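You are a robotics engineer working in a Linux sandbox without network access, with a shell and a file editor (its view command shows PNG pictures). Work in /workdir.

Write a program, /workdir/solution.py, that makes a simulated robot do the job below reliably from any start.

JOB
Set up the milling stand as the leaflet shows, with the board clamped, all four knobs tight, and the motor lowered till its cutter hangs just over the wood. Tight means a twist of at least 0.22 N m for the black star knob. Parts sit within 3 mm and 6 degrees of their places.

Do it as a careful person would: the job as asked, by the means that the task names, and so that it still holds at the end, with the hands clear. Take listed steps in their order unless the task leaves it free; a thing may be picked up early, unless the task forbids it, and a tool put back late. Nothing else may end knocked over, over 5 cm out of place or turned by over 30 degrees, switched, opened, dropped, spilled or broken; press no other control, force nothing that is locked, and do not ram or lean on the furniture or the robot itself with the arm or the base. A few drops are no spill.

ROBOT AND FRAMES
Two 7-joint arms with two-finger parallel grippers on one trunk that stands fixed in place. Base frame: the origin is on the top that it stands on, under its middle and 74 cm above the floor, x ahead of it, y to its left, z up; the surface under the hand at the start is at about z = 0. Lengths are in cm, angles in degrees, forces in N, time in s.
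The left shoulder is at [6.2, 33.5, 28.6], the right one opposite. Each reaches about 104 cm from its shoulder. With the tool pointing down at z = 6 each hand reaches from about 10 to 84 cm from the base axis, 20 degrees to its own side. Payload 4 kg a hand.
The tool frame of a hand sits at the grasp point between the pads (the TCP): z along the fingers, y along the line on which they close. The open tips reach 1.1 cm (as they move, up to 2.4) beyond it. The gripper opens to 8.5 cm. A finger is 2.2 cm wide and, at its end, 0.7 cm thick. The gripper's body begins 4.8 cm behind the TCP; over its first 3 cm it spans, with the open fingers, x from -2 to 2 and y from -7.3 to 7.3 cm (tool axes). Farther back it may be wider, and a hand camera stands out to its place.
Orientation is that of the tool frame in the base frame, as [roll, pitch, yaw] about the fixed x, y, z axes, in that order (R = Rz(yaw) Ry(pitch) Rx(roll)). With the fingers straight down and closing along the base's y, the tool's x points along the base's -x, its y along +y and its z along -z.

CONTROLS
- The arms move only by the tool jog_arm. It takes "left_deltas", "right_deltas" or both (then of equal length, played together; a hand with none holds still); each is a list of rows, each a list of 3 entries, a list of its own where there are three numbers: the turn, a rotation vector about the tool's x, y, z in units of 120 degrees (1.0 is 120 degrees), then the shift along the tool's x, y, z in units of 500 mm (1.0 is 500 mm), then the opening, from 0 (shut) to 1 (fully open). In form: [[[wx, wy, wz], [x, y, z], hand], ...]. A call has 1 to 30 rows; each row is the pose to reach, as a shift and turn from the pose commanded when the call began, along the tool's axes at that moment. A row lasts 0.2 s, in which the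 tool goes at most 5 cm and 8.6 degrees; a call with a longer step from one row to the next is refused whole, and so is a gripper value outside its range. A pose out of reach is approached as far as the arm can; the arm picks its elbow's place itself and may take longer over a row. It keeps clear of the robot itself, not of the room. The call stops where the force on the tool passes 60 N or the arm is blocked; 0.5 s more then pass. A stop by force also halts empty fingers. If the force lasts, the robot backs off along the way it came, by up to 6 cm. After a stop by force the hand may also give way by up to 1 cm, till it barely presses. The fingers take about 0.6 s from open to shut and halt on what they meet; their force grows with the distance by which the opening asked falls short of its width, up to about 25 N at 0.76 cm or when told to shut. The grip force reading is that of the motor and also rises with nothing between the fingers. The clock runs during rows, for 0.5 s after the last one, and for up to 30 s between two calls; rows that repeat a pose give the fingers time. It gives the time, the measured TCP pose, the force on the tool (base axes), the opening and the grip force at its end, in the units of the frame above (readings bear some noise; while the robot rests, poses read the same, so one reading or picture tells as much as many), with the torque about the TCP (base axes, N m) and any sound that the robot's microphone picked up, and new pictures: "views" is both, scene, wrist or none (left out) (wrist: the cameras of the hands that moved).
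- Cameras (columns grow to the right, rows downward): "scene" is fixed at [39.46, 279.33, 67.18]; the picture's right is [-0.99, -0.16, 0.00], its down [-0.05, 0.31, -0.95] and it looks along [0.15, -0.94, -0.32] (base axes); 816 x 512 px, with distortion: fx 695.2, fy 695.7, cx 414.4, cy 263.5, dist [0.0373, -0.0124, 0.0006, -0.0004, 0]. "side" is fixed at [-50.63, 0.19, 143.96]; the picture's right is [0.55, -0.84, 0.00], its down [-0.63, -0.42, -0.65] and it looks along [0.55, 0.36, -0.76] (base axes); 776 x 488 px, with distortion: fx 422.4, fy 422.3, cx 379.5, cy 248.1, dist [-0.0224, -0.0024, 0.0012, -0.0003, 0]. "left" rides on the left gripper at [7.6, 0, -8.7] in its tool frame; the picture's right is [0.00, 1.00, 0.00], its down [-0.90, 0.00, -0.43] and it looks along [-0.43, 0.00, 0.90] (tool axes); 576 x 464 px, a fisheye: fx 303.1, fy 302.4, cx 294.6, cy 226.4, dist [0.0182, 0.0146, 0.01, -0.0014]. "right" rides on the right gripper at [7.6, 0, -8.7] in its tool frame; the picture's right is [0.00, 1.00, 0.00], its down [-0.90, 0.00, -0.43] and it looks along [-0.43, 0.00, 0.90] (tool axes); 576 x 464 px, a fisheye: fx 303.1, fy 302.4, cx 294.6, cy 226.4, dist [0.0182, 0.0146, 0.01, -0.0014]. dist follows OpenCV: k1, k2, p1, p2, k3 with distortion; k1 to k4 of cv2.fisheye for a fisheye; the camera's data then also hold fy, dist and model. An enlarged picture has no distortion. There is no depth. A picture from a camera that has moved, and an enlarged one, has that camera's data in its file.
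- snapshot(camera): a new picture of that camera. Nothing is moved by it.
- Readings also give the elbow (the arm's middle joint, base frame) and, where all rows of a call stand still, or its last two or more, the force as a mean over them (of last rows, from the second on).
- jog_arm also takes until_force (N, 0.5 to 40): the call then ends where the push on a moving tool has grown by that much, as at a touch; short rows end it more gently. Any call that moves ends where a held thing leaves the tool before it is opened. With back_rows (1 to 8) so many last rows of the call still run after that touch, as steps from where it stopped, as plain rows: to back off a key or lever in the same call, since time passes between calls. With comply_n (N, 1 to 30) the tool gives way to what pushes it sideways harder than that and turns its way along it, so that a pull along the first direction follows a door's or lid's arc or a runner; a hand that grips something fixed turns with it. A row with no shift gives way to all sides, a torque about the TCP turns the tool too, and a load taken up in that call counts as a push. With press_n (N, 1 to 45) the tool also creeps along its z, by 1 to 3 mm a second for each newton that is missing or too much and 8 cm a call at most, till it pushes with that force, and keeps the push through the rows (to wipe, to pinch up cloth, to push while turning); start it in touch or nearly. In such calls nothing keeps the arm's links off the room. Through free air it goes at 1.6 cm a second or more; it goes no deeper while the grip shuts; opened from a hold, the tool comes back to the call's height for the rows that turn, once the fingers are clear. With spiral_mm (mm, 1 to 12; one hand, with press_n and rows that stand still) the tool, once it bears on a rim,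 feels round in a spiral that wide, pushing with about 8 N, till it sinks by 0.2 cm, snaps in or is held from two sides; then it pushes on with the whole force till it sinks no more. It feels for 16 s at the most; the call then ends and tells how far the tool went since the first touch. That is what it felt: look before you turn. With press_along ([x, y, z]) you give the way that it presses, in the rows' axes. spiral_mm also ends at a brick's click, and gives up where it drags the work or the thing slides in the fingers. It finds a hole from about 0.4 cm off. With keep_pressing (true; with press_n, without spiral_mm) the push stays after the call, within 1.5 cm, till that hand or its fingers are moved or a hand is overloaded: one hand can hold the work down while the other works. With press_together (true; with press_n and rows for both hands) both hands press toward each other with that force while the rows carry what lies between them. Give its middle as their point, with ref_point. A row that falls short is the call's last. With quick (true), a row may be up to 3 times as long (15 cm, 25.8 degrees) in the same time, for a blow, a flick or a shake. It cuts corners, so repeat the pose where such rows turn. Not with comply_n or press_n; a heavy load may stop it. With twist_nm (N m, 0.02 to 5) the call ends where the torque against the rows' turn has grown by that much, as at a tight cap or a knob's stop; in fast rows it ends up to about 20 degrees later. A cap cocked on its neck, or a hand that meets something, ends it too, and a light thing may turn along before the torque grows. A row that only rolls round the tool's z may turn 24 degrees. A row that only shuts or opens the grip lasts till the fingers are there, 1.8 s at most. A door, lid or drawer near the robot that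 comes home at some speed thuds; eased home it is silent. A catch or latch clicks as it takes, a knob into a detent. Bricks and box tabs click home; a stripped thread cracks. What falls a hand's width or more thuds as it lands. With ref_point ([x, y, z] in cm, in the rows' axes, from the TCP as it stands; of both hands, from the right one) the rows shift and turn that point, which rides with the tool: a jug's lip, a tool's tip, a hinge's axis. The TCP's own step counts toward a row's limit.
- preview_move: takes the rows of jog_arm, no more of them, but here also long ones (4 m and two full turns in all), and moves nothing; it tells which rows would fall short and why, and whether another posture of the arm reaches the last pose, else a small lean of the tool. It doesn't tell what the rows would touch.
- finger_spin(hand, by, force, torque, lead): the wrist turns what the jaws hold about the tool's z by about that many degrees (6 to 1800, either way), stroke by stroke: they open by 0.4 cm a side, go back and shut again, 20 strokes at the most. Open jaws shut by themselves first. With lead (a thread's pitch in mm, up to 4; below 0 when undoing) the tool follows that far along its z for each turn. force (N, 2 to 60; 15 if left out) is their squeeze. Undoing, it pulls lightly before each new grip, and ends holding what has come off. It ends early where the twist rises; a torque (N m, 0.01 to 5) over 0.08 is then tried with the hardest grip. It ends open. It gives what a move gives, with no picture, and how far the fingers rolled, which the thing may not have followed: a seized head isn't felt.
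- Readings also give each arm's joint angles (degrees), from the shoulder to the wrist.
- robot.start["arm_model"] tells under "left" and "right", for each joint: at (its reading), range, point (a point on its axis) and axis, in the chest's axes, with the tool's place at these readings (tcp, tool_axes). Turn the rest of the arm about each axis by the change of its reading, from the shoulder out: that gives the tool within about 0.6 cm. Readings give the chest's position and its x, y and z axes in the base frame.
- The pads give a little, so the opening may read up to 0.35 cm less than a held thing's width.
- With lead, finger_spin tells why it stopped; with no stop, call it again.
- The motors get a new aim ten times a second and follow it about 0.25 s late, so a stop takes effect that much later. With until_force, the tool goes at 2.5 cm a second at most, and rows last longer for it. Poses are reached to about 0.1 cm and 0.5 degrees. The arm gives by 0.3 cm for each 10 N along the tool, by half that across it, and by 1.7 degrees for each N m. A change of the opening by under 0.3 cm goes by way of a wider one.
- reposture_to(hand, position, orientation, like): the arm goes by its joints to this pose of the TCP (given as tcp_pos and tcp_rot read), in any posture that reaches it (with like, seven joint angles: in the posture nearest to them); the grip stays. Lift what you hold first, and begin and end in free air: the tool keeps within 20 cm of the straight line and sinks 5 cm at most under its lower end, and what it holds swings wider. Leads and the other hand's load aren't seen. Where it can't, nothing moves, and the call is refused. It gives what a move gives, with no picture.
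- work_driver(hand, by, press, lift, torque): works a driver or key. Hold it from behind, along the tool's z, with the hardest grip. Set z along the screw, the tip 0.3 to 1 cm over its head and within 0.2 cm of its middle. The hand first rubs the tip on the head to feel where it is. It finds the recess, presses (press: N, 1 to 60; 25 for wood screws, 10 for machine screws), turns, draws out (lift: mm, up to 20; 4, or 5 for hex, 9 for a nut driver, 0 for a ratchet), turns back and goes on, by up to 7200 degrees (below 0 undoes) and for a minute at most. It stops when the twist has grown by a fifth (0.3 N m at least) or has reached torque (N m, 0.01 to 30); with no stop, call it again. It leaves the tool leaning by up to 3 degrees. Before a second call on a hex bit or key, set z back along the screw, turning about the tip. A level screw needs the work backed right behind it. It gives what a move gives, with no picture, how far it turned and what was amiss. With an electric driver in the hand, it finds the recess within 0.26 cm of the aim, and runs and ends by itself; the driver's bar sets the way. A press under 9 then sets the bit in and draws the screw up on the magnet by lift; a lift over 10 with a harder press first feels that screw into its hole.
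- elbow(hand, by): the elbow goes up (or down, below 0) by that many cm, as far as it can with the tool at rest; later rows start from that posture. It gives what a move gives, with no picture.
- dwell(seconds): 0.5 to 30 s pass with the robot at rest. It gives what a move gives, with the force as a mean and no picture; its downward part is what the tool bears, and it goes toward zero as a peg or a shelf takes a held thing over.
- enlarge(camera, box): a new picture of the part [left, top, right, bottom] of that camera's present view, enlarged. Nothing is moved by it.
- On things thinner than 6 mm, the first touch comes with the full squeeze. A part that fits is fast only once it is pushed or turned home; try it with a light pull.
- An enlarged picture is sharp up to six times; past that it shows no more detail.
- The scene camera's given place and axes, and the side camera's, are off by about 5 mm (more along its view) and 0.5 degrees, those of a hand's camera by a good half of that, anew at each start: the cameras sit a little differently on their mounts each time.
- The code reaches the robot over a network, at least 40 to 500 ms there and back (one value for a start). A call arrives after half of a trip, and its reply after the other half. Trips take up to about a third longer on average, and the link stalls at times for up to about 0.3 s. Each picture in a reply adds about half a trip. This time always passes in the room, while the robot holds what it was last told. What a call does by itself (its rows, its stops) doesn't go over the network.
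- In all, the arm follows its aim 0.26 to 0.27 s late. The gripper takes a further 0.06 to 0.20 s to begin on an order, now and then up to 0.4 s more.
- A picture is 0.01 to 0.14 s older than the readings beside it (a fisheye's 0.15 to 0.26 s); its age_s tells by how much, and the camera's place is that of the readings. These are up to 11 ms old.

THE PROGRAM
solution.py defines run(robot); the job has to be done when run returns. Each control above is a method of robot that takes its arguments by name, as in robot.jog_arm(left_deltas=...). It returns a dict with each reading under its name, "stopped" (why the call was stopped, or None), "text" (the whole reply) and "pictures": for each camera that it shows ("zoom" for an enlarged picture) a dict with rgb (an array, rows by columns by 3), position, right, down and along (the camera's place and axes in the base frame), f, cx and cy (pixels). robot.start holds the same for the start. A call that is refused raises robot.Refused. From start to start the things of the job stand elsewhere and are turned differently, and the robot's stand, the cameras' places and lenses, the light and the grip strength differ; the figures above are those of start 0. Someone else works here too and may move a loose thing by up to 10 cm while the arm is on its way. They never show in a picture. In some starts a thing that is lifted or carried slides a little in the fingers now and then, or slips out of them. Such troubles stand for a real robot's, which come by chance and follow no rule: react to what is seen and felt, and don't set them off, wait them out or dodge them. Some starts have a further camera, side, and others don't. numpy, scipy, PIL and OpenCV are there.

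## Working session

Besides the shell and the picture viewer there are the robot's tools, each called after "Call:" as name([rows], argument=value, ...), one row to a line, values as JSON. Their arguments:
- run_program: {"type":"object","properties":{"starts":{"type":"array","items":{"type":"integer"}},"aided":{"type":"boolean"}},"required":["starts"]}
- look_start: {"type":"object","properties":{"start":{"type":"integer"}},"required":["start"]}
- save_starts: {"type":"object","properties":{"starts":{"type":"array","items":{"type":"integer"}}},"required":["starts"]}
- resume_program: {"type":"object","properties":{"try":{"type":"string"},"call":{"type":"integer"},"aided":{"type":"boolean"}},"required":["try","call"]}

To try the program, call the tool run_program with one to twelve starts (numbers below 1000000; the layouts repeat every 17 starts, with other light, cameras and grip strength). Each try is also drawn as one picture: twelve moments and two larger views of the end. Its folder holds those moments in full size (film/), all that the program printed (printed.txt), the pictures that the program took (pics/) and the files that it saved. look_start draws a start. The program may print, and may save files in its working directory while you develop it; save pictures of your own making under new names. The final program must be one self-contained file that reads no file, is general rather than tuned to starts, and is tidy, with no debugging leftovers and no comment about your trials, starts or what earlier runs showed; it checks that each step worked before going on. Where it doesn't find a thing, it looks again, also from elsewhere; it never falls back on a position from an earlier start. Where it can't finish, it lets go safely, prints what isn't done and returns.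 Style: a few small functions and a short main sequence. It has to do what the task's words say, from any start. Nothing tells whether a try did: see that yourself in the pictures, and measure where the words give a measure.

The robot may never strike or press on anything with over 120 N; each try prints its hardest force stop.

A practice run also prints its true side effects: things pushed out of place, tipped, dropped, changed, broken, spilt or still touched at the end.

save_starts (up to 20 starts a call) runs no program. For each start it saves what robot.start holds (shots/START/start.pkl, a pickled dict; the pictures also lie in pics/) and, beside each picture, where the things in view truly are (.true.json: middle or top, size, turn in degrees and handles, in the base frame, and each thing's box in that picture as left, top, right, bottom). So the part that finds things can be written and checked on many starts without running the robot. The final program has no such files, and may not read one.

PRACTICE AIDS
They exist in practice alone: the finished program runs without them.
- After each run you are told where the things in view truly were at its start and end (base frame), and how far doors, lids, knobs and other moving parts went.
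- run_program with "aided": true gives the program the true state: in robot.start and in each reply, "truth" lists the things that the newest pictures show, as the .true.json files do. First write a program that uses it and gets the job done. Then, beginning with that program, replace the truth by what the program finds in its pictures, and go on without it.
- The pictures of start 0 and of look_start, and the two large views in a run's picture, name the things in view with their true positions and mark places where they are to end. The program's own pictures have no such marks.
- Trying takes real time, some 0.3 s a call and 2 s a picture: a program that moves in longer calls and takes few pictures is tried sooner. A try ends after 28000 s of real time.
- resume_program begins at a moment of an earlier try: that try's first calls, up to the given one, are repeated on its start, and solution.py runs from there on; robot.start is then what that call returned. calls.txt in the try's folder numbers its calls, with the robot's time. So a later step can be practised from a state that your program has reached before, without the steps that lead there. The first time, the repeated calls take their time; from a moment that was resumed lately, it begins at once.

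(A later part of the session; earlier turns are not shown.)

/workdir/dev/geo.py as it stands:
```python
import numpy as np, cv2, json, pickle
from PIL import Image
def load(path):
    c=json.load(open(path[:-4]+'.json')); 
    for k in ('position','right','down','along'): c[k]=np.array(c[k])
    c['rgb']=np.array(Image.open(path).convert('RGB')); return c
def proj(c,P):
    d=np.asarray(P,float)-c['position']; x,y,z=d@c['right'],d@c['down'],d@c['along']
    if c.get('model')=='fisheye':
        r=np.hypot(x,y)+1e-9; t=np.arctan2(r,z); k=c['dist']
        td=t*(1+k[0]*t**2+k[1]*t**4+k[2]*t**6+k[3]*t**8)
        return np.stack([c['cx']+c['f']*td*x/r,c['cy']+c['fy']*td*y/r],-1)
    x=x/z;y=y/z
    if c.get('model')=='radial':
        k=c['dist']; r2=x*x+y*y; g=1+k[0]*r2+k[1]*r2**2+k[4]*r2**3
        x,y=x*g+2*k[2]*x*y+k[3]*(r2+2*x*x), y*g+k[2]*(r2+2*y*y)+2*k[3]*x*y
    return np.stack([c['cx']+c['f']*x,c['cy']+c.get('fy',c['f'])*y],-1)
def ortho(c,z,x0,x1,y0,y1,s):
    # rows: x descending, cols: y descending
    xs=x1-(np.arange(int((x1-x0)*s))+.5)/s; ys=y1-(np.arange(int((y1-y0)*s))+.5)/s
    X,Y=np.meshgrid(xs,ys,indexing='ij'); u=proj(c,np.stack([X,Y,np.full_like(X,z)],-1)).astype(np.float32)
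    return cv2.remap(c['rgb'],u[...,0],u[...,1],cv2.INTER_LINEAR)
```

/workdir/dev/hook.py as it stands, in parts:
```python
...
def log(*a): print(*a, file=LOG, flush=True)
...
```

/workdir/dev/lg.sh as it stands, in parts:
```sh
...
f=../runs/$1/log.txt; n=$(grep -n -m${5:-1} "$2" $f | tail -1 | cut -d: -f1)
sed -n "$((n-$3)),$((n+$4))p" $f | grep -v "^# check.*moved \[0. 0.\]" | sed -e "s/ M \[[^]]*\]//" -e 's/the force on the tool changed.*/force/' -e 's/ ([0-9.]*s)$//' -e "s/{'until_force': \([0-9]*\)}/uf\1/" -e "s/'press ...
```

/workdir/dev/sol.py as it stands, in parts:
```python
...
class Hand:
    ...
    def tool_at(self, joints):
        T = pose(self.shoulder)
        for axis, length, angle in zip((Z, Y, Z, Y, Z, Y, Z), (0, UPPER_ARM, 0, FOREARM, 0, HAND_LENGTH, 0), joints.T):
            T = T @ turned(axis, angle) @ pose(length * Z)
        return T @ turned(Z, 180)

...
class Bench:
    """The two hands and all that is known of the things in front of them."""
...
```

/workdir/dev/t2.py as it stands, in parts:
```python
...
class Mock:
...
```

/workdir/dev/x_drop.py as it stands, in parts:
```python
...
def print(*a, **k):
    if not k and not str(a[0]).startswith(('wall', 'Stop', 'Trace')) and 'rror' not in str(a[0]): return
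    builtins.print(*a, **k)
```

```bash
cd /workdir/dev && export OMP_NUM_THREADS=1 OPENBLAS_NUM_THREADS=1; grep -B5 'arm was stopped' ../runs/018_start2000/log.txt | cut -c1-300; echo; grep -B12 -A22 'does not go in' ../runs/018_start2010/log.txt | cut -c1-330; echo; grep -B16 -A12 'packing board does not sit' ../runs/018_start3000/log.txt | cut -c1-330; grep 'check motor block' ../runs/018_start2008/log.txt | awk '$5>0.5' | cut -c1-120
cat > t63.py <<'E'
from off import *
import t2,re
b=Bench(t2.Mock(0)); H=dict(l=b.hands[0],r=b.hands[1]); rows=[]
for f in sorted(glob.glob('../runs/01[78]*/log.txt')):
    last={}; tprev=0
    for l in open(f):
        m=re.match(r'(\d+) (\d+)s (\w) (\w+) .*w [\d.]+ (\[[^\]]*\])(.*)',l)
        if not m: continue
        q=np.array(eval(m[5]))*H[m[3]].signs
        if m[4]=='rep' and m[3] in last:
            P=H[m[3]].tool_at(np.linspace(last[m[3]],q,41))[:,:3,3]; d=P[-1]-P[0]; t=np.clip((P-P[0])@d/(d@d+1e-9),0,1); dev=norm(P-P[0]-t[:,None]*d,axis=1).max()
            rows.append((dev,min(P[0,2],P[-1,2])-P[:,2].min(),'blocked' in m[6],f[8:21],m[1]))
        last[m[3]]=q
r=np.array([x[:3] for x in rows],float); print(len(r),(r[:,0]>20).sum(),(r[:,0]>15).sum(),(r[:,1]>4).sum()); print([x for x in rows if x[2]])
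E
python3 t63.py
```

```text
# check star knob -1.76 2.1766169154228856 [17.48, -24.59, 0.0] hd 175.1 lean 0.0 moved [0. 0.]  (0.1s)
!! MISHAP something is not where it was
342 1341s r rep  [15.93, -27.22, 22.05] [179.9, 0.0, 60.0] F [-0.2, 0.8, 0.1] M [-0.03, 0.0, 0.0] w 8.52 [29, -23, 0, 140, 0, 63, 30]
343 view right f 237.7
344 1345s r jog  [16.22, -27.35, 51.02] [179.9, 0.0, 59.9] F [-0.4, 0.6, 0.7] M [0.0, -0.01, 0.03] w 8.52 [29, -22, 0, 85, 0, 117, 30]
!! MISHAP the arm was stopped

417 1702s r jog {'until_force': 8} [52.39, -39.79, 19.26] [-179.9, -0.1, -5.6] F [0.5, 0.0, -0.3] M [0.01, -0.01, -0.01] w 6.09 [-7, 27, 1, 92, -1, 60, 3]
418 1704s r jog {'until_force': 6} [52.4, -39.78, 15.19] [-179.9, -0.1, -5.6] F [-0.5, 0.7, 1.1] M [0.02, 0.0, -0.01] w 6.09 [-7, 30, 1, 95, -1, 53, 4]
419 1706s r jog  [52.38, -39.83, 15.28] [-179.9, -0.1, -5.6] F [-0.6, -0.1, -0.4] M [-0.02, -0.04, -0.01] w 5.21 [-7, 30, 1, 95, -1, 53, 4]
420 1708s r jog {'until_force': 22} [52.31, -39.78, 17.78] [-179.9, 0.0, -5.6] F [0.5, -0.5, -6.1] M [-0.01, -0.03, 0.01] w 5.21 [-7, 28, 1, 93, -1, 57, 3]
421 1710s r jog  [52.33, -39.84, 24.39] [-179.9, -0.1, -5.7] F [-0.4, -0.3, -8.0] M [0.04, 0.0, -0.03] w 5.21 [-7, 24, 2, 86, -1, 68, 3]
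422 1714s r jog  [30.52, -9.83, 28.94] [-179.7, -0.1, 45.3] F [0.7, 0.4, -6.4] M [-0.04, 0.01, 0.01] w 5.16 [22, 6, -23, 103, 2, 70, 0]
423 1715s r jog  [30.51, -9.82, 28.49] [-179.7, -0.1, 45.2] F [-0.5, -0.9, -6.4] M [-0.02, -0.02, -0.01] w 5.16 [22, 6, -23, 104, 2, 69, 0]
424 view right f 237.7
# in_hand milling motor seen-hold [0. 0. 0.] rot(tool) [0. 0. 0.] | hold err [-0.03, -0.02, 0.55] true yaw -52.0 tilt 0 hd 45.2
425 1721s r jog {'until_force': 8} [30.52, -9.92, 20.32] [-179.8, -0.1, 45.2] F [0.8, -0.3, -6.0] M [-0.05, -0.02, 0.0] w 5.16 [23, 12, -22, 114, 5, 53, -4] stopped in row 4 (right hand): the force on the tool changed by as much as was asked; the commanded pose now lies on the row's line, as far along as the tool got
426 1738s r jog {'press_n': 15, 'press_along': [-0.0017453283658981212, 0.003490646098658399, 0.9999923845803572], 'spiral_mm': 4} [31.0, -9.7, 20.4] [-179.4, 0.4, 48.6] F [-6.6, 0.0, 2.6] M [0.1, 0.34, 0.07] w 5.12 [23, 13, -23, 112, 6, 55, 0] the right tool went since the first touch: [0.46, 0.21, 0.1]
427 1756s r jog {'press_n': 15, 'press_along': [0.006981260297961633, 0.01047152892625336, 0.9999208014070908], 'spiral_mm': 7} [31.39, -9.55, 20.48] [-178.4, 0.7, 44.9] F [-12.0, 2.3, 1.6] M [0.37, 0.63, 0.12] w 5.12 [22, 14, -22, 111, 4, 55, -2] the right tool went since the first touch: [0.4, 0.14, 0.07]
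!! MISHAP the milling motor does not go in
428 1757s r jog  [31.79, -9.67, 28.9] [-179.9, -0.1, 44.2] F [0.3, -0.2, -6.7] M [0.01, 0.02, -0.01] w 5.12 [22, 8, -22, 101, 3, 70, -1]
429 1762s r jog  [52.71, -40.23, 25.09] [179.6, -1.5, -6.3] F [0.2, 0.2, -6.7] M [-0.02, 0.0, -0.01] w 5.12 [-7, 23, 2, 86, 0, 68, 3]
430 1763s r jog  [52.73, -40.19, 22.68] [179.5, -1.5, -6.3] F [-0.2, -0.7, -6.0] M [0.02, -0.02, -0.01] w 5.12 [-7, 25, 2, 89, 0, 63, 3]
431 view right f 237.7
# in_hand milling motor seen-hold [0. 0. 0.] rot(tool) [0. 0. 0.] | hold err [0.44, -0.15, 0.54] true yaw -107.0 tilt 4 hd -6.3
432 1768s r jog {'until_force': 5} [52.92, -40.31, 15.85] [179.6, -1.5, -6.2] F [-0.2, 0.2, -6.6] M [-0.01, -0.03, 0.01] w 5.12 [-7, 30, 2, 95, 0, 53, 3] stopped in row 3 (right hand): the force on the tool changed by as much as was asked; the commanded pose now lies on the row's line, as far along as the tool got
433 1770s r jog  [52.94, -40.31, 15.85] [179.6, -1.5, -6.2] F [0.8, -0.2, -0.1] M [0.02, -0.03, -0.01] w 6.07 [-7, 30, 2, 95, 0, 53, 3]
434 1771s r jog  [52.68, -40.22, 23.88] [179.6, -1.6, -6.2] F [-0.2, 0.5, -1.3] M [-0.01, 0.03, 0.02] w 6.07 [-7, 24, 2, 88, 0, 65, 3]
435 1773s r jog  [52.7, -40.21, 23.87] [179.6, -1.5, -6.2] F [-0.1, 0.2, 0.4] M [0.01, 0.01, -0.02] w 8.53 [-7, 24, 2, 88, 0, 65, 3]
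# plan milling motor right cost 2.0 tilt 0 at [ 52.4 -39.8  15.3] grip [0.  0.  8.5] w 5.2 to seat (2.7s)
436 1779s r rep  [52.41, -39.81, 23.28] [-179.7, -0.1, -65.6] F [0.1, 0.0, -0.4] M [-0.03, -0.02, 0.0] w 8.53 [-6, 25, 2, 88, -1, 66, -56]
437 view right f 237.7
# check motor block 0.97 2.325 [52.35, -40.14, 0.0] hd 173.8 lean 0.0 moved [ 0.03 -0.33]  (0.1s)
# check milling motor 1.16 1.85 [52.26, -40.19, 6.8] hd -6.8 lean 0.0 moved [-0.1  -0.37] err [0.06, 0.11, -0.05] true yaw -107.0 tilt 0 (0.2s)
438 1781s r jog  [52.27, -40.19, 23.26] [-179.8, -0.1, -66.6] F [-0.9, 0.4, 0.0] M [0.0, 0.02, 0.0] w 6.13 [-7, 25, 2, 88, -1, 66, -56]
439 1784s r jog {'until_force': 8} [52.27, -40.19, 19.27] [-179.8, -0.1, -66.6] F [-0.3, 0.0, -0.1] M [-0.02, 0.0, -0.01] w 6.13 [-8, 27, 1, 92, 0, 60, -57]
440 1786s r jog {'until_force': 6} [52.28, -40.21, 15.18] [-179.8, -0.1, -66.6] F [-0.6, -0.1, 0.7] M [0.0, 0.01, 0.0] w 6.13 [-8, 30, 1, 95, 0, 53, -56]
441 1788s r jog  [52.25, -40.21, 15.21] [-179.7, -0.1, -66.6] F [0.0, -0.6, -0.3] M [0.04, 0.01, -0.02] w 5.22 [-8, 30, 1, 95, 0, 53, -56]
442 1790s r jog {'until_force': 22} [52.29, -40.2, 17.73] [-179.8, -0.1, -66.6] F [-0.2, 0.2, -6.6] M [-0.01, -0.01, -0.02] w 5.22 [-8, 28, 1, 93, 0, 57, -56]
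443 1792s r jog  [52.25, -40.19, 24.32] [180.0, 0.1, -66.6] F [-0.9, 0.5, -7.0] M [-0.02, -0.04, 0.03] w 5.22 [-7, 24, 1, 87, 0, 68, -56]
444 1796s r jog  [30.56, -9.86, 28.93] [179.8, 0.1, -15.0] F [0.3, -1.0, -6.1] M [0.01, 0.01, 0.02] w 5.22 [22, 6, -23, 103, 2, 70, -61]
445 1797s r jog  [30.59, -9.9, 28.44] [179.8, 0.1, -15.1] F [-0.8, -0.3, -6.3] M [-0.01, -0.03, -0.03] w 5.22 [22, 7, -23, 103, 3, 69, -61]

104 251s l jog {'until_force': 8} [32.6, 53.07, 6.31] [-179.9, 0.0, 87.9] F [0.6, 0.2, 0.7] M [-0.01, 0.0, 0.0] w 6.43 [-36, 28, 1, 126, -1, 25, -49]
105 253s l jog {'until_force': 6} [32.45, 53.12, 2.35] [-179.9, 0.0, 87.9] F [-0.3, -0.1, 0.2] M [-0.01, -0.02, 0.03] w 6.43 [-36, 34, 1, 128, -2, 17, -48]
106 255s l jog  [32.45, 53.12, 2.35] [-179.9, -0.1, 87.9] F [-0.3, 0.2, 0.4] M [0.12, 0.0, 0.02] w 5.48 [-36, 34, 1, 128, -2, 17, -48]
107 256s l jog {'until_force': 22} [32.5, 53.04, 4.9] [-179.9, 0.0, 87.9] F [-0.3, -0.5, -0.9] M [0.01, -0.01, 0.01] w 5.48 [-36, 30, 1, 127, -2, 22, -48]
108 258s l jog  [32.5, 53.0, 6.36] [-180.0, -0.1, 87.9] F [0.4, 0.3, -1.1] M [-0.02, 0.0, 0.01] w 5.48 [-37, 28, 0, 126, 0, 25, -50]
109 262s l jog  [31.47, 36.73, 14.44] [179.8, 0.1, -0.6] F [0.3, 0.6, -1.9] M [0.0, 0.04, -0.02] w 5.48 [-34, 10, -29, 132, 8, 38, 0]
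110 266s l jog  [30.54, 20.1, 14.41] [179.9, 0.2, -89.6] F [-0.2, -0.2, -0.9] M [-0.01, 0.02, 0.0] w 5.48 [-16, 19, -54, 128, 23, 42, 35]
111 267s l jog  [30.58, 20.01, 10.39] [-180.0, 0.2, -90.1] F [0.2, -0.6, -1.1] M [0.06, -0.01, 0.03] w 5.48 [-8, 24, -46, 132, 32, 34, 27]
112 view left f 237.7
# in_hand packing board seen-hold [ 0. -0.  0.] rot(tool) [0. 0. 0.] | hold err [-0.02, -0.09, -0.06] true yaw 90.0 tilt 0 hd 89.9
113 271s l jog {'until_force': 8} [30.6, 20.33, 4.35] [179.9, 0.2, -90.1] F [0.3, 0.5, -1.5] M [0.05, -0.03, 0.0] w 5.48 [3, 32, -31, 136, 48, 22, 13] stopped in row 3 (left hand): the force on the tool changed by as much as was asked; the commanded pose now lies on the row's line, as far along as the tool got
114 273s l jog  [30.61, 20.33, 4.36] [179.9, 0.2, -90.1] F [-0.1, 0.0, 0.0] M [-0.01, 0.02, -0.03] w 6.44 [3, 32, -31, 136, 48, 22, 13]
115 274s l jog  [30.45, 20.16, 12.66] [-179.9, 0.1, -90.1] F [0.9, 0.0, -0.6] M [-0.01, 0.0, -0.01] w 6.44 [-13, 21, -52, 130, 27, 39, 31]
116 276s l jog  [30.45, 20.13, 12.68] [-180.0, 0.1, -90.1] F [-0.5, 0.0, -1.0] M [0.0, 0.0, 0.01] w 8.52 [-13, 21, -52, 130, 27, 39, 31]
117 view left f 237.7
# check packing board 1.23 3.175 [30.61, 20.58, 2.0] hd 90.0 lean 0.0 moved [0.09 0.5 ] err [0.01, 0.18, -0.0] true yaw 90.0 tilt 0 (0.1s)
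!! MISHAP the packing board does not sit right
# plan packing board right cost 1.7 tilt 0 at [30.6 20.6  4.4] grip [0.  0.  2.4] w 5.5 to seat (0.6s)
118 280s l rep  [14.1, 63.22, 36.92] [-179.9, 0.1, 75.3] F [-0.6, -0.6, -0.4] M [0.0, -0.01, 0.0] w 8.52 [-69, 0, 5, 95, 0, 85, 0]
119 286s r rep  [30.57, 20.64, 12.41] [180.0, 0.2, 90.0] F [0.8, 1.0, 0.2] M [0.01, -0.01, 0.0] w 8.52 [64, 47, -2, 68, 1, 64, 23]
120 view right f 237.7
# check packing board 1.21 3.225 [30.59, 20.43, 2.0] hd 90.2 lean 0.0 moved [-0.03 -0.15] err [-0.01, 0.03, -0.0] true yaw 90.0 tilt 0 (0.1s)
121 288s r jog  [30.56, 20.4, 12.36] [-179.9, 0.2, 89.9] F [0.3, -0.1, 0.4] M [0.04, 0.03, 0.02] w 6.37 [64, 47, -2, 69, 1, 63, 23]
122 290s r jog {'until_force': 8} [30.65, 20.42, 8.42] [-179.9, 0.2, 89.9] F [0.5, 0.1, -0.1] M [-0.01, 0.02, 0.01] w 6.37 [63, 49, -2, 71, 2, 58, 23]
123 292s r jog {'until_force': 6} [30.63, 20.44, 4.26] [-179.9, 0.1, 89.9] F [-0.3, -1.1, 0.3] M [-0.03, 0.0, 0.02] w 6.37 [63, 53, -2, 73, 2, 53, 23]
124 294s r jog  [30.61, 20.44, 4.25] [-179.9, 0.1, 90.3] F [0.4, -0.7, -0.4] M [0.27, -0.04, 0.0] w 5.52 [64, 53, -1, 73, 1, 53, 24]
125 296s r jog {'until_force': 22} [30.57, 20.54, 6.95] [-179.9, 0.1, 90.3] F [0.3, 0.1, -1.6] M [-0.02, -0.02, -0.04] w 5.52 [64, 51, -1, 72, 1, 57, 24]
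126 298s r jog  [30.56, 20.32, 14.46] [-179.9, 0.2, 90.3] F [-0.4, -0.3, -2.3] M [0.02, -0.02, 0.01] w 5.52 [64, 45, -2, 68, 1, 66, 24]
127 298s r jog  [30.47, 20.13, 14.42] [-179.9, 0.1, 90.3] F [0.1, 0.3, -1.5] M [0.01, -0.03, 0.03] w 5.52 [64, 45, -2, 68, 1, 66, 24]
# check motor block 0.99 4.425 [47.79, -19.86, -0.0] hd 79.9 lean 0.0 moved [-0.04 -0.05]  (0.1s)
# check motor block 1.00 1.35 [47.94, -19.68, -0.0] hd 80.6 lean 0.0 moved [0.15 0.18]  (0.1s)
# check motor block 1.00 0.85 [47.6, -19.69, -0.0] hd 81.9 lean 0.0 moved [-0.34 -0.  ]  (0.1s)
# check motor block 0.91 0.95 [46.77, -17.12, -0.0] hd 79.3 lean 0.0 moved [-1.17  2.57]  (0.2s)
# check motor block 0.91 0.95 [46.77, -17.12, -0.0] hd 79.3 lean 0.0 moved [-1.17  2.57]  (0.2s)
# check motor block 0.91 0.95 [46.77, -17.12, -0.0] hd 79.3 lean 0.0 moved [-1.17  2.57]  (0.2s)
# check motor block 0.91 0.95 [46.77, -17.12, -0.0] hd 79.3 lean 0.0 moved [-1.17  2.57]  (0.2s)
# check motor block 0.91 0.95 [46.77, -17.12, -0.0] hd 79.3 lean 0.0 moved [-1.17  2.57]  (0.3s)
# check motor block 0.91 0.95 [46.77, -17.12, -0.0] hd 79.3 lean 0.0 moved [-1.17  2.57]  (0.3s)
# check motor block 0.91 0.95 [46.77, -17.12, -0.0] hd 79.3 lean 0.0 moved [-1.17  2.57]  (0.3s)
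# check motor block 0.91 0.95 [46.77, -17.12, -0.0] hd 79.3 lean 0.0 moved [-1.17  2.57]  (0.3s)
# check motor block 0.91 0.95 [46.77, -17.12, -0.0] hd 79.3 lean 0.0 moved [-1.17  2.57]  (0.3s)
# check motor block 0.79 2.8 [47.0, -16.73, -0.0] hd 82.7 lean 0.0 moved [-0.94  2.96]  (0.4s)
# check motor block 0.79 7.45 [47.04, -16.79, -0.0] hd 82.5 lean 0.0 moved [ 0.04 -0.06]  (0.5s)
# check motor block 0.99 7.4 [47.05, -16.84, -0.0] hd 82.1 lean 0.0 moved [ 0.02 -0.05]  (0.4s)
# check motor block 0.99 7.425 [47.05, -16.84, -0.0] hd 82.2 lean 0.0 moved [ 0. -0.]  (0.5s)
# check motor block 0.99 7.425 [47.05, -16.84, -0.0] hd 82.2 lean 0.0 moved [ 0. -0.]  (0.5s)
# check motor block 0.95 0.95 [46.76, -16.98, -0.0] hd 80.4 lean 0.0 moved [-0.29 -0.14]  (0.3s)
# check motor block 0.95 0.95 [46.76, -16.98, -0.0] hd 80.4 lean 0.0 moved [-0.29 -0.14]  (0.3s)
# check motor block 0.95 0.95 [46.76, -16.98, -0.0] hd 80.4 lean 0.0 moved [-0.29 -0.14]  (0.2s)
# check motor block 0.95 0.95 [46.76, -16.98, -0.0] hd 80.4 lean 0.0 moved [-0.29 -0.14]  (0.2s)
# check motor block 0.95 0.95 [46.76, -16.98, -0.0] hd 80.4 lean 0.0 moved [-0.29 -0.14]  (0.3s)
# check motor block 0.95 0.95 [46.76, -16.98, -0.0] hd 80.4 lean 0.0 moved [-0.29 -0.14]  (0.3s)
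# check motor block 0.95 0.95 [46.76, -16.98, -0.0] hd 80.4 lean 0.0 moved [-0.29 -0.14]  (0.4s)
# check motor block 0.95 0.95 [46.76, -16.98, -0.0] hd 80.4 lean 0.0 moved [-0.29 -0.14]  (0.3s)
# check motor block 0.95 0.95 [46.76, -16.98, -0.0] hd 80.4 lean 0.0 moved [-0.29 -0.14]  (0.4s)
# check motor block 0.97 3.475 [47.0, -16.69, -0.0] hd 83.1 lean 0.0 moved [-0.06  0.15]  (0.3s)
# check motor block 0.95 5.825 [47.05, -16.78, -0.0] hd 82.7 lean 0.0 moved [ 0.05 -0.08]  (0.5s)
# check motor block 0.95 7.375 [47.09, -16.82, -0.0] hd 81.8 lean 0.0 moved [ 0.04 -0.04]  (0.4s)
# check motor block 0.95 7.325 [47.09, -16.82, -0.0] hd 81.8 lean 0.0 moved [ 0. -0.]  (0.4s)
# check motor block 0.97 7.4 [47.09, -16.88, -0.0] hd 81.8 lean 0.0 moved [ 0.   -0.06]  (0.4s)
1571 199 274 0
[(np.float64(22.548396936413777), np.float64(0.0), True, '018_start2008', '467'), (np.float64(27.129705294826078), np.float64(0.0), True, '018_start2008', '742'), (np.float64(30.902442672343906), np.float64(0.0), True, '018_start3005', '102')]
```

```bash
cd /workdir/dev && grep -n 'check motor block\|MISHAP\|====' ../runs/018_start2008/log.txt | cut -c1-110 | head -40; cat ../runs/018_start2008/printed.txt | head -40 | cut -c1-250
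```

```text
57:==== stop peg -> [34.2, 5.07, 2.0] hd 0.2 lean 0.0
86:==== stop peg -> [26.8, 5.05, 2.0] hd 0.2 lean 0.0
115:==== stop peg -> [34.17, 15.07, 2.0] hd 0.2 lean 0.0
143:==== stop peg -> [26.77, 15.05, 2.0] hd 0.2 lean 0.0
170:==== packing board -> [30.49, 10.06, 2.0] hd -89.8 lean 0.0
212:==== hardwood board -> [30.49, 10.06, 3.8] hd -89.8 lean 0.0
224:!! MISHAP the hardwood board slipped out of the fingers
234:# check motor block 0.00 0.0 [47.83, -19.81, -0.0] hd 79.7 lean 0.0 moved [0. 0.]  (0.2s)
281:==== heel post -> [30.54, -5.74, 2.0] hd 0.2 lean 0.0
308:==== heel post -> [30.43, 25.86, 2.0] hd 0.2 lean 0.0
333:==== strap clamp -> [30.53, -2.14, 5.8] hd -89.8 lean 0.0
356:==== strap clamp -> [30.45, 22.26, 5.8] hd 90.2 lean 0.0
383:==== star knob -> [30.53, -2.14, 7.75] hd 0.2 lean 0.0
410:==== star knob -> [30.45, 22.26, 7.75] hd 0.2 lean 0.0
436:==== depth sleeve -> [21.27, 17.74, 2.0] hd 0.2 lean 0.0
461:==== depth sleeve -> [39.7, 2.38, 2.0] hd 0.2 lean 0.0
483:==== motor bridge -> [30.49, 10.06, 9.8] hd -39.8 lean 0.0
495:!! MISHAP the motor bridge slipped out of the fingers
505:# check motor block 0.99 4.425 [47.79, -19.86, -0.0] hd 79.9 lean 0.0 moved [-0.04 -0.05]  (0.1s)
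540:==== star knob -> [21.27, 17.74, 12.18] hd 0.2 lean 0.0
555:!! MISHAP the star knob slipped out of the fingers
565:# check motor block 1.00 1.35 [47.94, -19.68, -0.0] hd 80.6 lean 0.0 moved [0.15 0.18]  (0.1s)
601:!! MISHAP the star knob does not sit right
608:# check motor block 1.00 0.85 [47.6, -19.69, -0.0] hd 81.9 lean 0.0 moved [-0.34 -0.  ]  (0.1s)
641:# check motor block 0.00 0.0 [47.94, -19.68, -0.0] hd 80.6 lean 0.0 moved [0. 0.]  (0.1s)
676:# check motor block 0.00 0.0 [47.94, -19.68, -0.0] hd 80.6 lean 0.0 moved [0. 0.]  (0.1s)
682:!! MISHAP the arm was stopped
712:# check motor block 0.00 0.0 [47.94, -19.68, -0.0] hd 80.6 lean 0.0 moved [0. 0.]  (0.1s)
749:# check motor block 0.00 0.0 [47.94, -19.68, -0.0] hd 80.6 lean 0.0 moved [0. 0.]  (0.1s)
786:# check motor block 0.00 0.0 [47.94, -19.68, -0.0] hd 80.6 lean 0.0 moved [0. 0.]  (0.1s)
823:# check motor block 0.00 0.0 [47.94, -19.68, -0.0] hd 80.6 lean 0.0 moved [0. 0.]  (0.1s)
860:# check motor block 0.00 0.0 [47.94, -19.68, -0.0] hd 80.6 lean 0.0 moved [0. 0.]  (0.1s)
897:# check motor block 0.00 0.0 [47.94, -19.68, -0.0] hd 80.6 lean 0.0 moved [0. 0.]  (0.1s)
934:# check motor block 0.00 0.0 [47.94, -19.68, -0.0] hd 80.6 lean 0.0 moved [0. 0.]  (0.2s)
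957:# check motor block 0.00 0.0 [47.94, -19.68, -0.0] hd 80.6 lean 0.0 moved [0. 0.]  (0.1s)
978:# check motor block 0.00 0.0 [47.94, -19.68, -0.0] hd 80.6 lean 0.0 moved [0. 0.]  (0.2s)
986:# check motor block 0.91 0.95 [46.77, -17.12, -0.0] hd 79.3 lean 0.0 moved [-1.17  2.57]  (0.2s)
994:# check motor block 0.91 0.95 [46.77, -17.12, -0.0] hd 79.3 lean 0.0 moved [-1.17  2.57]  (0.2s)
1003:# check motor block 0.91 0.95 [46.77, -17.12, -0.0] hd 79.3 lean 0.0 moved [-1.17  2.57]  (0.2s)
1011:# check motor block 0.91 0.95 [46.77, -17.12, -0.0] hd 79.3 lean 0.0 moved [-1.17  2.57]  (0.2s)
hardwood board: the hardwood board slipped out of the fingers
motor bridge: the motor bridge slipped out of the fingers
star knob: the star knob slipped out of the fingers
star knob: the star knob does not sit right
star knob: the star knob is not to be seen
star knob: the star knob is not to be seen
Stopped: the star knob cannot be put in. Not done: star knob, star knob, milling motor
wall 5449 cpu 1412
```

```bash
cd /workdir/dev && for r in ../runs/01[5-8]*; do if grep -q 'plan star knob.* to \[\|plan NONE' $r/log.txt 2>/dev/null; then echo "== $r"; awk '/^==== /{k=($2=="star")} k' $r/log.txt | grep '^# plan\|MISHAP\|^# search' | awk '/^# search/{s=$0; next} {if(s!="")print s; s=""; print}' | grep -v 'plan star knob.*tilt 0 .*to seat' | sed 's/star knob //; s/ ([0-9.]*s)//' | cut -c1-140 | head -16; fi; done | head -150
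```

```text
== ../runs/015_start1003
!! MISHAP the slipped out of the fingers
# search 0.89 [31.34, -4.1, 2.45] hd 9.2 lean 180.0 
# plan left cost 73.1 tilt 45 at [30.3 -5.   2.5] grip [ 0.   1.4 -0. ] w 4 to [52.51, -31.59, 1.4] hd 60.0 lean 75.0
!! MISHAP the was DROPPED on purpose
# search 0.98 [31.88, -6.18, 2.45] hd 9.3 lean 180.0 
# plan right cost 50.0 tilt 45 at [32.9 -5.3  2.5] grip [-0.  -1.4 -0. ] w 4 to [54.51, -31.59, 1.4] hd -0.0 lean 75.0
!! MISHAP the arm was stopped
# plan left cost 72.8 tilt 45 at [30.8 -7.   2.5] grip [ 0.   1.4 -0. ] w 4 to [54.51, -31.59, 1.4] hd 60.0 lean 75.0
!! MISHAP there is no free way
!! MISHAP there is no free way
== ../runs/015_start1004
!! MISHAP the was DROPPED on purpose
# search 1.11 [36.35, 6.0, 4.45] hd 32.7 lean 180.0 
# plan left cost 51.8 tilt 45 at [37.1  4.8  4.5] grip [-0.  -1.4 -0. ] w 4 to [53.94, -26.16, 1.4] hd -120.0 lean 75.0
!! MISHAP there is no free way
!! MISHAP there is no free way
== ../runs/015_start1006
!! MISHAP the was DROPPED on purpose
# search 0.76 [33.25, -37.11, 2.81] hd 159.3 lean 58.0 
# plan left cost 20.8 tilt 13 at [ 33.9 -35.4   5.3] grip [-0.  -1.1  2.9] w 4 to [29.92, 20.44, 0.0] hd 120.0 lean 0.0
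!! MISHAP the fingers met something
# plan right cost 23.5 tilt 2 at [ 33.9 -35.8   4.8] grip [0.  0.9 2.3] w 4 to [29.92, 20.44, 0.0] hd 180.0 lean 0.0
!! MISHAP the was DROPPED on purpose
# search 0.60 [32.74, -11.97, 4.62] hd 19.1 lean 170.3 
# plan NONE
!! MISHAP no hand can get at the star knob
# plan NONE
!! MISHAP no hand can get at the star knob
# plan NONE
!! MISHAP no hand can get at the star knob
# plan NONE
!! MISHAP no hand can get at the star knob
# plan NONE
== ../runs/015_start1007
# plan left cost 6.6 tilt 15 at [ 27.2 -36.7   3.3] grip [0.5 0.  3.3] w 3.45 to [55.06, 36.13, 0.0] hd 180.0 lean 0.0
!! MISHAP the was DROPPED on purpose
# search 0.79 [47.09, -9.5, 0.81] hd 22.8 lean 58.0 
# plan NONE
# plan_drag left [47.5, -10.46, 5.9] hd -60.0 lean 180.0 by [-3.  0.  0.]
# search 0.89 [46.53, -9.69, 0.81] hd -16.4 lean 58.0 
# plan left cost 21.6 tilt 13 at [ 46.1 -11.2   3.4] grip [-0.  -1.4  2.7] w 4 to [43.09, 40.22, 0.0] hd 120.0 lean 0.0
!! MISHAP the arm was stopped
# search 0.86 [46.76, -9.84, 0.81] hd -13.0 lean 58.0 
# plan right cost 25.2 tilt 13 at [ 46.3 -11.8   4. ] grip [-0.  -1.6  3.4] w 4 to [30.93, 18.3, 0.0] hd 60.0 lean 0.0
!! MISHAP something is not where it was
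# plan right cost 6.6 tilt 15 at [ 25.3 -46.1   3.3] grip [0.5 0.  3.3] w 3.45 to [30.93, 18.3, 0.0] hd 120.0 lean 0.0
!! MISHAP the was DROPPED on purpose
# search 0.84 [25.63, 14.42, 0.0] hd 19.7 lean 0.0 
== ../runs/015_start1008
!! MISHAP the was DROPPED on purpose
# search 0.75 [31.92, -7.84, 0.81] hd 37.3 lean 58.0 
# plan left cost 16.8 tilt 27 at [ 32.6 -10.1   4. ] grip [1.7 0.  3.5] w 3.45 to [24.72, 60.09, -0.0] hd 60.0 lean 0.0
!! MISHAP the arm was stopped
# search 0.81 [31.85, -8.04, 0.81] hd 33.8 lean 58.0 
# plan left cost 17.1 tilt 27 at [ 32.4 -10.4   4. ] grip [1.7 0.  3.5] w 3.45 to [50.3, -24.04, -0.0] hd 180.0 lean 0.0
!! MISHAP the was DROPPED on purpose
# search 0.81 [35.89, 8.25, 4.45] hd -19.7 lean 180.0 err [0.09, 0.05, 0.02] true yaw -140.0 tilt 180
# plan NONE
# plan_drag right [35.89, 8.25, 6.85] hd 30.0 lean 180.0 by [ 2.6 -1.5  0. ]
# search 1.24 [38.51, 6.95, 4.45] hd -18.9 lean 180.0 err [0.01, 0.05, 0.02] true yaw -140.0 tilt 180
# plan NONE
# plan_drag right [38.51, 6.95, 6.85] hd 60.0 lean 180.0 by [-0. -3.  0.]
# search 1.32 [38.6, 4.44, 4.45] hd 40.6 lean 180.0 err [0.0, 0.04, 0.02] true yaw -140.0 tilt 180
# plan NONE
# plan_drag right [38.6, 4.44, 6.85] hd 60.0 lean 180.0 by [ 2.6 -1.5  0. ]
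== ../runs/015_start1009
!! MISHAP the was DROPPED on purpose
# search 0.85 [34.25, -43.78, 0.81] hd -140.4 lean 58.0 
# plan left cost 20.1 tilt 28 at [ 32.9 -42.2   3.2] grip [-0.  1.  3.] w 4 to [32.99, 11.84, 0.0] hd -120.0 lean 0.0
!! MISHAP the was DROPPED on purpose
# search 0.71 [32.86, -28.89, 4.01] hd 30.0 lean 166.6 
# plan NONE
!! MISHAP no hand can get at the star knob
# plan NONE
!! MISHAP no hand can get at the star knob
# plan NONE
!! MISHAP no hand can get at the star knob
# plan NONE
!! MISHAP no hand can get at the star knob
# plan NONE
!! MISHAP no hand can get at the star knob
# plan NONE
== ../runs/015_start1010
!! MISHAP the was DROPPED on purpose
# search 0.96 [30.47, -32.16, 7.75] hd -5.5 lean 0.0 err [-0.03, 0.04, -0.03] true yaw 175.0 tilt 0
!! MISHAP the was DROPPED on purpose
# search 0.72 [30.47, -32.16, 7.75] hd 18.0 lean 0.0 err [-0.03, 0.04, 0.17] true yaw 140.0 tilt 0
# plan NONE
!! MISHAP no hand can get at the star knob
# plan NONE
!! MISHAP no hand can get at the star knob
# plan NONE
!! MISHAP no hand can get at the star knob
# plan NONE
!! MISHAP no hand can get at the star knob
# plan NONE
!! MISHAP no hand can get at the star knob
# plan NONE
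!! MISHAP no hand can get at the star knob
== ../runs/015_start1011
!! MISHAP the was DROPPED on purpose
# search 0.70 [30.45, 7.83, 7.75] hd 19.8 lean 0.0 err [-0.05, 0.03, 0.17] true yaw 20.0 tilt 0
# plan NONE
!! MISHAP no hand can get at the star knob
# plan NONE
!! MISHAP no hand can get at the star knob
# plan NONE
!! MISHAP no hand can get at the star knob
# plan NONE
!! MISHAP no hand can get at the star knob
# plan NONE
!! MISHAP no hand can get at the star knob
# plan NONE
!! MISHAP no hand can get at the star knob
# plan NONE
!! MISHAP no hand can get at the star knob
== ../runs/015_start1012
!! MISHAP the was DROPPED on purpose
# search 0.72 [30.66, -5.91, 0.81] hd 172.3 lean 58.0 
# plan left cost 18.7 tilt 34 at [30.4 -3.1  3.8] grip [1.2 0.  3.9] w 3.45 to [30.66, 60.11, 0.0] hd 60.0 lean 0.0
!! MISHAP the was DROPPED on purpose
# search 0.86 [30.6, -8.74, 2.45] hd 48.9 lean 180.0 err [0.1, 0.06, 0.03] true yaw -130.0 tilt 180
# plan left cost 50.4 tilt 45 at [ 30.3 -10.1   2.5] grip [ 0.   1.4 -0. ] w 4 to [24.4, -31.88, 1.4] hd 0.0 lean 75.0
!! MISHAP the slipped out of the fingers
# search 0.83 [24.96, -6.61, 0.81] hd 32.0 lean 58.0 
# plan left cost 17.9 tilt 28 at [26.  -8.2  2.9] grip [-0.   0.8  2.7] w 4 to [24.44, -19.88, 0.0] hd -60.0 lean 0.0
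!! MISHAP the was DROPPED on purpose
# search 0.86 [12.12, -0.41, 2.45] hd 42.2 lean 180.0 err [0.12, -0.01, 0.03] true yaw 102.0 tilt 180
# plan left cost 66.4 tilt 45 at [13.  -1.4  2.5] grip [ 0.   1.4 -0. ] w 4 to [48.42, -23.94, 1.4] hd 60.0 lean 75.0
# search 0.78 [48.45, -23.92, 0.81] hd 63.3 lean 58.0 err [-0.02, 0.01, 0.05] true yaw 17.0 tilt 54
# plan right cost 35.7 tilt 28 at [ 50.1 -24.8   2.9] grip [-0.  -0.8  2.7] w 4 to [48.42, -23.94, 0.0] hd -60.0 lean 0.0
# plan NONE
# plan_drag left [28.28, 39.41, 5.76] hd 60.0 lean 160.0 by [2.6 1.5 0. ]
== ../runs/015_start1013
!! MISHAP the was DROPPED on purpose
# search 0.86 [30.55, -22.15, 7.75] hd 21.2 lean 0.0 
# plan NONE
!! MISHAP no hand can get at the star knob
# plan NONE
!! MISHAP no hand can get at the star knob
# plan NONE
!! MISHAP no hand can get at the star knob
# plan NONE
!! MISHAP no hand can get at the star knob
# plan NONE
!! MISHAP no hand can get at the star knob
# plan NONE
!! MISHAP no hand can get at the star knob
# plan NONE
```

```bash
cd /workdir/dev && for r in ../runs/01[6-8]*; do if grep -q 'star knob slipped\|knob was DROP' $r/log.txt 2>/dev/null; then echo "== $r $(grep -c . $r/printed.txt) $(grep -o 'Stopped.*Not' $r/printed.txt)"; awk '/^==== /{k=($2=="star")} k' $r/log.txt | grep '^# plan\|MISHAP\|^# search' | awk '/^# search/{s=$0; next} {if(s!="")print s; s=""; print}' | grep -v 'plan star knob.*tilt 0 .*to seat' | sed 's/star knob //; s/ ([0-9.]*s)//' | cut -c1-130 | head -11; fi; done | head -130; cat t11.py | head -30; grep -n 'class Mock' -A14 t2.py
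```

```text
== ../runs/016_start14 23 Stopped: the star knob cannot be put in. Not
# plan right cost 6.4 tilt 15 at [ 27.2 -46.2   3.3] grip [0.5 0.  3.3] w 3.45 to [26.22, 7.98, -0.0] hd 60.0 lean 0.0
# plan right cost 6.6 tilt 15 at [ 17.7 -53.3   3.3] grip [0.5 0.  3.3] w 3.45 to [26.22, 7.98, -0.0] hd 60.0 lean 0.0
!! MISHAP the does not sit right
!! MISHAP the slipped out of the fingers
# search 0.78 [21.31, -12.27, 11.4] hd -99.9 lean 0.0 err [0.01, 0.03, -0.08] true yaw 20.0 tilt 0
!! MISHAP the slipped out of the fingers
# search 0.79 [21.32, -12.26, 11.4] hd -99.7 lean 0.0 err [0.02, 0.04, -0.08] true yaw 20.0 tilt 0
!! MISHAP the arm was stopped
!! MISHAP the arm was stopped
!! MISHAP the slipped out of the fingers
# search 0.80 [21.33, -12.27, 11.4] hd -99.3 lean 0.0 err [0.03, 0.03, -0.08] true yaw 21.0 tilt 0
== ../runs/016_start21 4 
# plan left cost 6.5 tilt 15 at [ 26.7 -36.2   3.3] grip [0.5 0.  3.3] w 3.45 to [48.6, 35.99, 0.0] hd 180.0 lean 0.0
!! MISHAP the slipped out of the fingers
# search 0.75 [46.77, 35.22, 0.81] hd -134.4 lean 58.0 
# plan left cost 18.7 tilt 13 at [45.6 36.3  3.4] grip [-0.  -1.4  2.7] w 4 to [28.64, 17.94, 0.0] hd 60.0 lean 0.0
# plan right cost 6.6 tilt 15 at [ 25.3 -46.3   3.3] grip [-0.5  0.   3.3] w 3.45 to [28.64, 17.94, 0.0] hd -60.0 lean 0.0
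# plan right cost 10.6 tilt 30 at [ 14.1 -23.4   2.8] grip [0.8 0.  2.8] w 3.45 to [14.64, 17.91, 0.0] hd 0.0 lean 0.0
# plan right cost 10.6 tilt 30 at [ 16.2 -41.4   2.8] grip [0.8 0.  2.8] w 3.45 to [14.64, 17.91, 0.0] hd 0.0 lean 0.0
== ../runs/016_start28 9 
# plan right cost 10.1 tilt 30 at [ 17.8 -23.8   2.8] grip [0.8 0.  2.8] w 3.45 to [40.78, -39.85, 0.0] hd 0.0 lean 0.0
!! MISHAP the slipped out of the fingers
# search 0.74 [40.88, -39.93, 0.0] hd 8.1 lean 0.0 err [-0.02, -0.03, 0.03] true yaw 68.0 tilt 0
== ../runs/016_start7 29 Stopped: the star knob cannot be put in. Not
!! MISHAP the does not sit right
!! MISHAP the arm was stopped
!! MISHAP the arm was stopped
!! MISHAP the arm was stopped
!! MISHAP the arm was stopped
!! MISHAP the slipped out of the fingers
# search 0.86 [30.51, -7.74, 7.0] hd 18.1 lean 0.0 
!! MISHAP the arm was stopped
!! MISHAP the arm was stopped
!! MISHAP the arm was stopped
!! MISHAP the arm was stopped
== ../runs/017_start2000 17 
!! MISHAP the slipped out of the fingers
# search 0.73 [33.5, -21.68, 1.82] hd 175.8 lean 90.0 
# plan left cost 37.4 tilt 15 at [ 33.6 -20.9   4. ] grip [-0.  -2.2  0.8] w 4 to [30.35, 42.07, 1.4] hd 180.0 lean 75.0
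!! MISHAP the fingers missed the star knob
# plan right cost 39.7 tilt 15 at [ 33.5 -21.    4. ] grip [0.  2.2 0.8] w 4 to [54.44, -41.9, 1.4] hd 180.0 lean 75.0
!! MISHAP the slipped out of the fingers
# search 0.71 [34.04, -21.49, 1.82] hd 179.8 lean 90.0 
# plan right cost 39.8 tilt 15 at [ 34.  -20.7   4. ] grip [0.  2.2 0.8] w 4 to [30.35, 42.07, 1.4] hd 180.0 lean 75.0
!! MISHAP the slipped out of the fingers
# search 0.71 [34.24, -21.5, 1.82] hd 179.6 lean 90.0 
# plan left cost 40.8 tilt 15 at [ 34.2 -20.7   4. ] grip [0.  2.2 0.8] w 4 to [42.34, 46.08, 1.4] hd 0.0 lean 75.0
== ../runs/018_start2000 4 
# plan right cost 10.0 tilt 30 at [ 17.9 -23.8   2.8] grip [0.8 0.  2.8] w 3.45 to [42.48, -39.95, 0.0] hd 0.0 lean 0.0
!! MISHAP the fingers missed the star knob
# plan right cost 10.2 tilt 30 at [ 18.3 -24.7   2.8] grip [0.8 0.  2.8] w 3.45 to [42.48, -39.95, 0.0] hd 0.0 lean 0.0
!! MISHAP something is not where it was
!! MISHAP the arm was stopped
# search 0.74 [27.06, -26.06, 0.0] hd -1.0 lean 0.0 err [-0.04, 0.04, 0.03] true yaw 119.0 tilt 0
!! MISHAP the slipped out of the fingers
# search 0.74 [29.68, -22.36, 0.81] hd -19.1 lean 58.0 err [0.04, 0.06, 0.05] true yaw 116.0 tilt 54
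# plan left cost 21.7 tilt 13 at [ 29.2 -23.9   3.4] grip [-0.  -1.4  2.7] w 4 to [32.41, 28.04, 0.0] hd 60.0 lean 0.0
== ../runs/018_start2008 8 Stopped: the star knob cannot be put in. Not
!! MISHAP the slipped out of the fingers
# search 0.61 [22.02, -11.19, -0.01] hd 138.5 lean 11.6 err [0.06, 0.05, -0.01] true yaw 79.0 tilt 0
# plan right cost 5.0 tilt 12 at [ 22.8 -11.1   4. ] grip [0.  0.  4.1] w 3.45 to seat
!! MISHAP the does not sit right
# search 0.65 [13.85, 24.36, 0.81] hd -63.5 lean 58.0 err [0.02, -0.0, 0.05] true yaw 164.0 tilt 54
# plan NONE
# plan_drag left [14.26, 24.67, 5.34] hd 30.0 lean 140.0 by [1.5 2.6 0. ]
# search 0.65 [13.82, 24.35, 0.81] hd -63.0 lean 58.0 err [0.09, -0.02, 0.05] true yaw 164.0 tilt 54
# plan NONE
# plan_drag left [12.89, 22.34, 5.34] hd -90.0 lean 140.0 by [-0. -3.  0.]
# search 0.76 [13.72, 24.43, 0.81] hd -62.3 lean 58.0 err [-0.0, 0.04, 0.05] true yaw 164.0 tilt 54
== ../runs/018_start3000 7 Stopped: the star knob cannot be put in. Not
!! MISHAP the slipped out of the fingers
# search 1.02 [7.75, -5.98, 2.45] hd -175.8 lean 180.0 err [0.15, 0.02, 0.03] true yaw -177.0 tilt 180
# plan NONE
# plan_drag left [7.75, -5.98, 4.85] hd -90.0 lean 180.0 by [ 1.5 -2.6  0. ]
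# search 0.93 [9.26, -8.81, 2.45] hd -176.0 lean 180.0 err [0.06, -0.01, 0.03] true yaw -177.0 tilt 180
# plan NONE
# plan_drag left [9.26, -8.81, 4.85] hd -90.0 lean 180.0 by [-0. -3.  0.]
# search 1.01 [9.13, -11.66, 2.45] hd -176.2 lean 180.0 err [0.03, 0.04, 0.02] true yaw -177.0 tilt 180
# plan NONE
# plan_drag left [9.13, -11.66, 4.85] hd -90.0 lean 180.0 by [ 2.6 -1.5  0. ]
# search 0.99 [11.57, -13.03, 2.45] hd 122.9 lean 180.0 err [0.07, 0.07, 0.03] true yaw -177.0 tilt 180
== ../runs/018_start3002 3 Stopped: the star knob cannot be put in. Not
# plan right cost 6.8 tilt 15 at [ 24.9 -43.    3.3] grip [0.5 0.  3.3] w 3.45 to [26.44, 17.95, 0.0] hd 60.0 lean 0.0
# plan right cost 10.4 tilt 30 at [ 20.8 -34.2   2.8] grip [0.8 0.  2.8] w 3.45 to [26.44, 17.95, 0.0] hd 0.0 lean 0.0
!! MISHAP the slipped out of the fingers
# search 0.99 [34.46, 12.3, 2.45] hd 147.1 lean 180.0 err [-0.04, -0.0, 0.03] true yaw -33.0 tilt 180
# plan NONE
# plan_drag right [34.46, 12.3, 4.85] hd 60.0 lean 180.0 by [-1.1  1.1  0. ]
# search 1.00 [33.41, 13.4, 2.45] hd 147.2 lean 180.0 err [0.01, 0.0, 0.03] true yaw -33.0 tilt 180
# plan NONE
# plan_drag right [33.41, 13.4, 4.85] hd 60.0 lean 180.0 by [-1.5  2.6  0. ]
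# search 1.09 [32.05, 15.89, 2.45] hd -33.1 lean 180.0 err [-0.05, -0.01, 0.03] true yaw -33.0 tilt 180
# plan NONE
== ../runs/018_start3006 2 
# plan right cost 6.4 tilt 15 at [ 27.2 -46.1   3.3] grip [0.5 0.  3.3] w 3.45 to [26.36, 7.92, 0.0] hd 60.0 lean 0.0
# plan right cost 6.6 tilt 15 at [ 17.8 -53.2   3.3] grip [0.5 0.  3.3] w 3.45 to [26.36, 7.92, 0.0] hd 60.0 lean 0.0
# plan right cost 10.1 tilt 30 at [ 14.5 -44.2   2.8] grip [0.8 0.  2.8] w 3.45 to [26.36, 7.92, 0.0] hd 60.0 lean 0.0
!! MISHAP the slipped out of the fingers
# search 0.81 [18.94, -43.63, 0.0] hd -30.8 lean 0.0 err [0.04, -0.03, 0.03] true yaw 90.0 tilt 0
# plan right cost 7.3 tilt 15 at [ 19.5 -43.9   3.6] grip [0.6 0.  3.6] w 3.45 to [14.36, 7.9, 0.0] hd 60.0 lean 0.0
from off import *
import t2
from multiprocessing import Pool
def mkbench(s):
    b=Bench(t2.Mock(s)); rows=pickle.load(open(f'stock{s}.pkl','rb')); b.things=things_of(rows)
    b.plate=[t for t in b.things if t.kind is PLATE][0]; b.table=[t for t in b.things if t.kind is TABLE][0]; return b
def one(s):
    b=mkbench(s); out=[]; t0=time.process_time()
    for kind,seat in STEPS:
        seat=b.plate.pose@seat; things=[t for t in b.loose() if t.kind is kind]; txt=''
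        if not things: out.append(kind.name+' MISSING'); continue
        for _ in range(4):
            try: m=plan(b,things,seat); d=m.to_seat
            except AttributeError: txt+=' INF'; m=types.SimpleNamespace(thing=things[0]); m.thing.pose=seat; break
            tool=m.thing.pose@m.like@m.grip.tool
            txt+=f" {m.hand.name[0]}{m.cost:.0f}"+(f"/t{180-lean(tool):.0f}" if lean(tool)<178 else '')+('' if d else f' via {m.target[:2,3].round()}')
            m.thing.pose=m.target; things=[m.thing] if m.thing.kind is kind else things
            if d: break
        m.thing.fixed=True; out.append(kind.name.split()[-1][:4]+txt)
    return f'{s} y{b.plate.pose[1,3]:.0f} ({time.process_time()-t0:.0f}s): '+'; '.join(out)
if __name__=='__main__':
    for r in Pool(2).imap(one,[int(a) for a in sys.argv[1:]] or range(1,13)): print(r,flush=True)
2:class Mock:
3-    class Refused(Exception): pass
4-    def __init__(s,n):
5-        s.start=pickle.load(open(f'/workdir/shots/{n}/start.pkl','rb')); s.o=dict(s.start,stopped=None); s.n=0
6-    def put(s,h,T):
7-        s.o[h+'_tcp_pos']=list(T[:3,3]); s.o[h+'_tcp_rot']=list(Rotation.from_matrix(T[:3,:3]).as_euler('xyz',degrees=True)); return dict(s.o)
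8-    def reposture_to(s,hand,position,orientation,like):
9-        print('  rep',hand,np.round(position,1),np.round(like)); return s.put(hand,pose(position,Rotation.from_euler('xyz',orientation,degrees=True).as_rotvec(degrees=True)))
10-    def jog_arm(s,views,**kw):
11-        h='left' if 'left_deltas' in kw else 'right'; r=kw[h+'_deltas'][-1]; T=tcp(s.o,h)@pose(np.array(r[1])*50,np.array(r[0])*120); print('  jog',h,T[:3,3].round(1)); return s.put(h,T)
12-if __name__=='__main__':
13-    Hand.look=lambda *a:None
14-    for n,y in((0,20),(3,-20)):
15-        b=Bench(Mock(n)); h=b.hands[0]
16-        for h in b.hands: print((h.tool_at(np.array(b.robot.start[h.name+'_joint angles'])*h.signs)-h.at)[:3].round(2).ravel())
```

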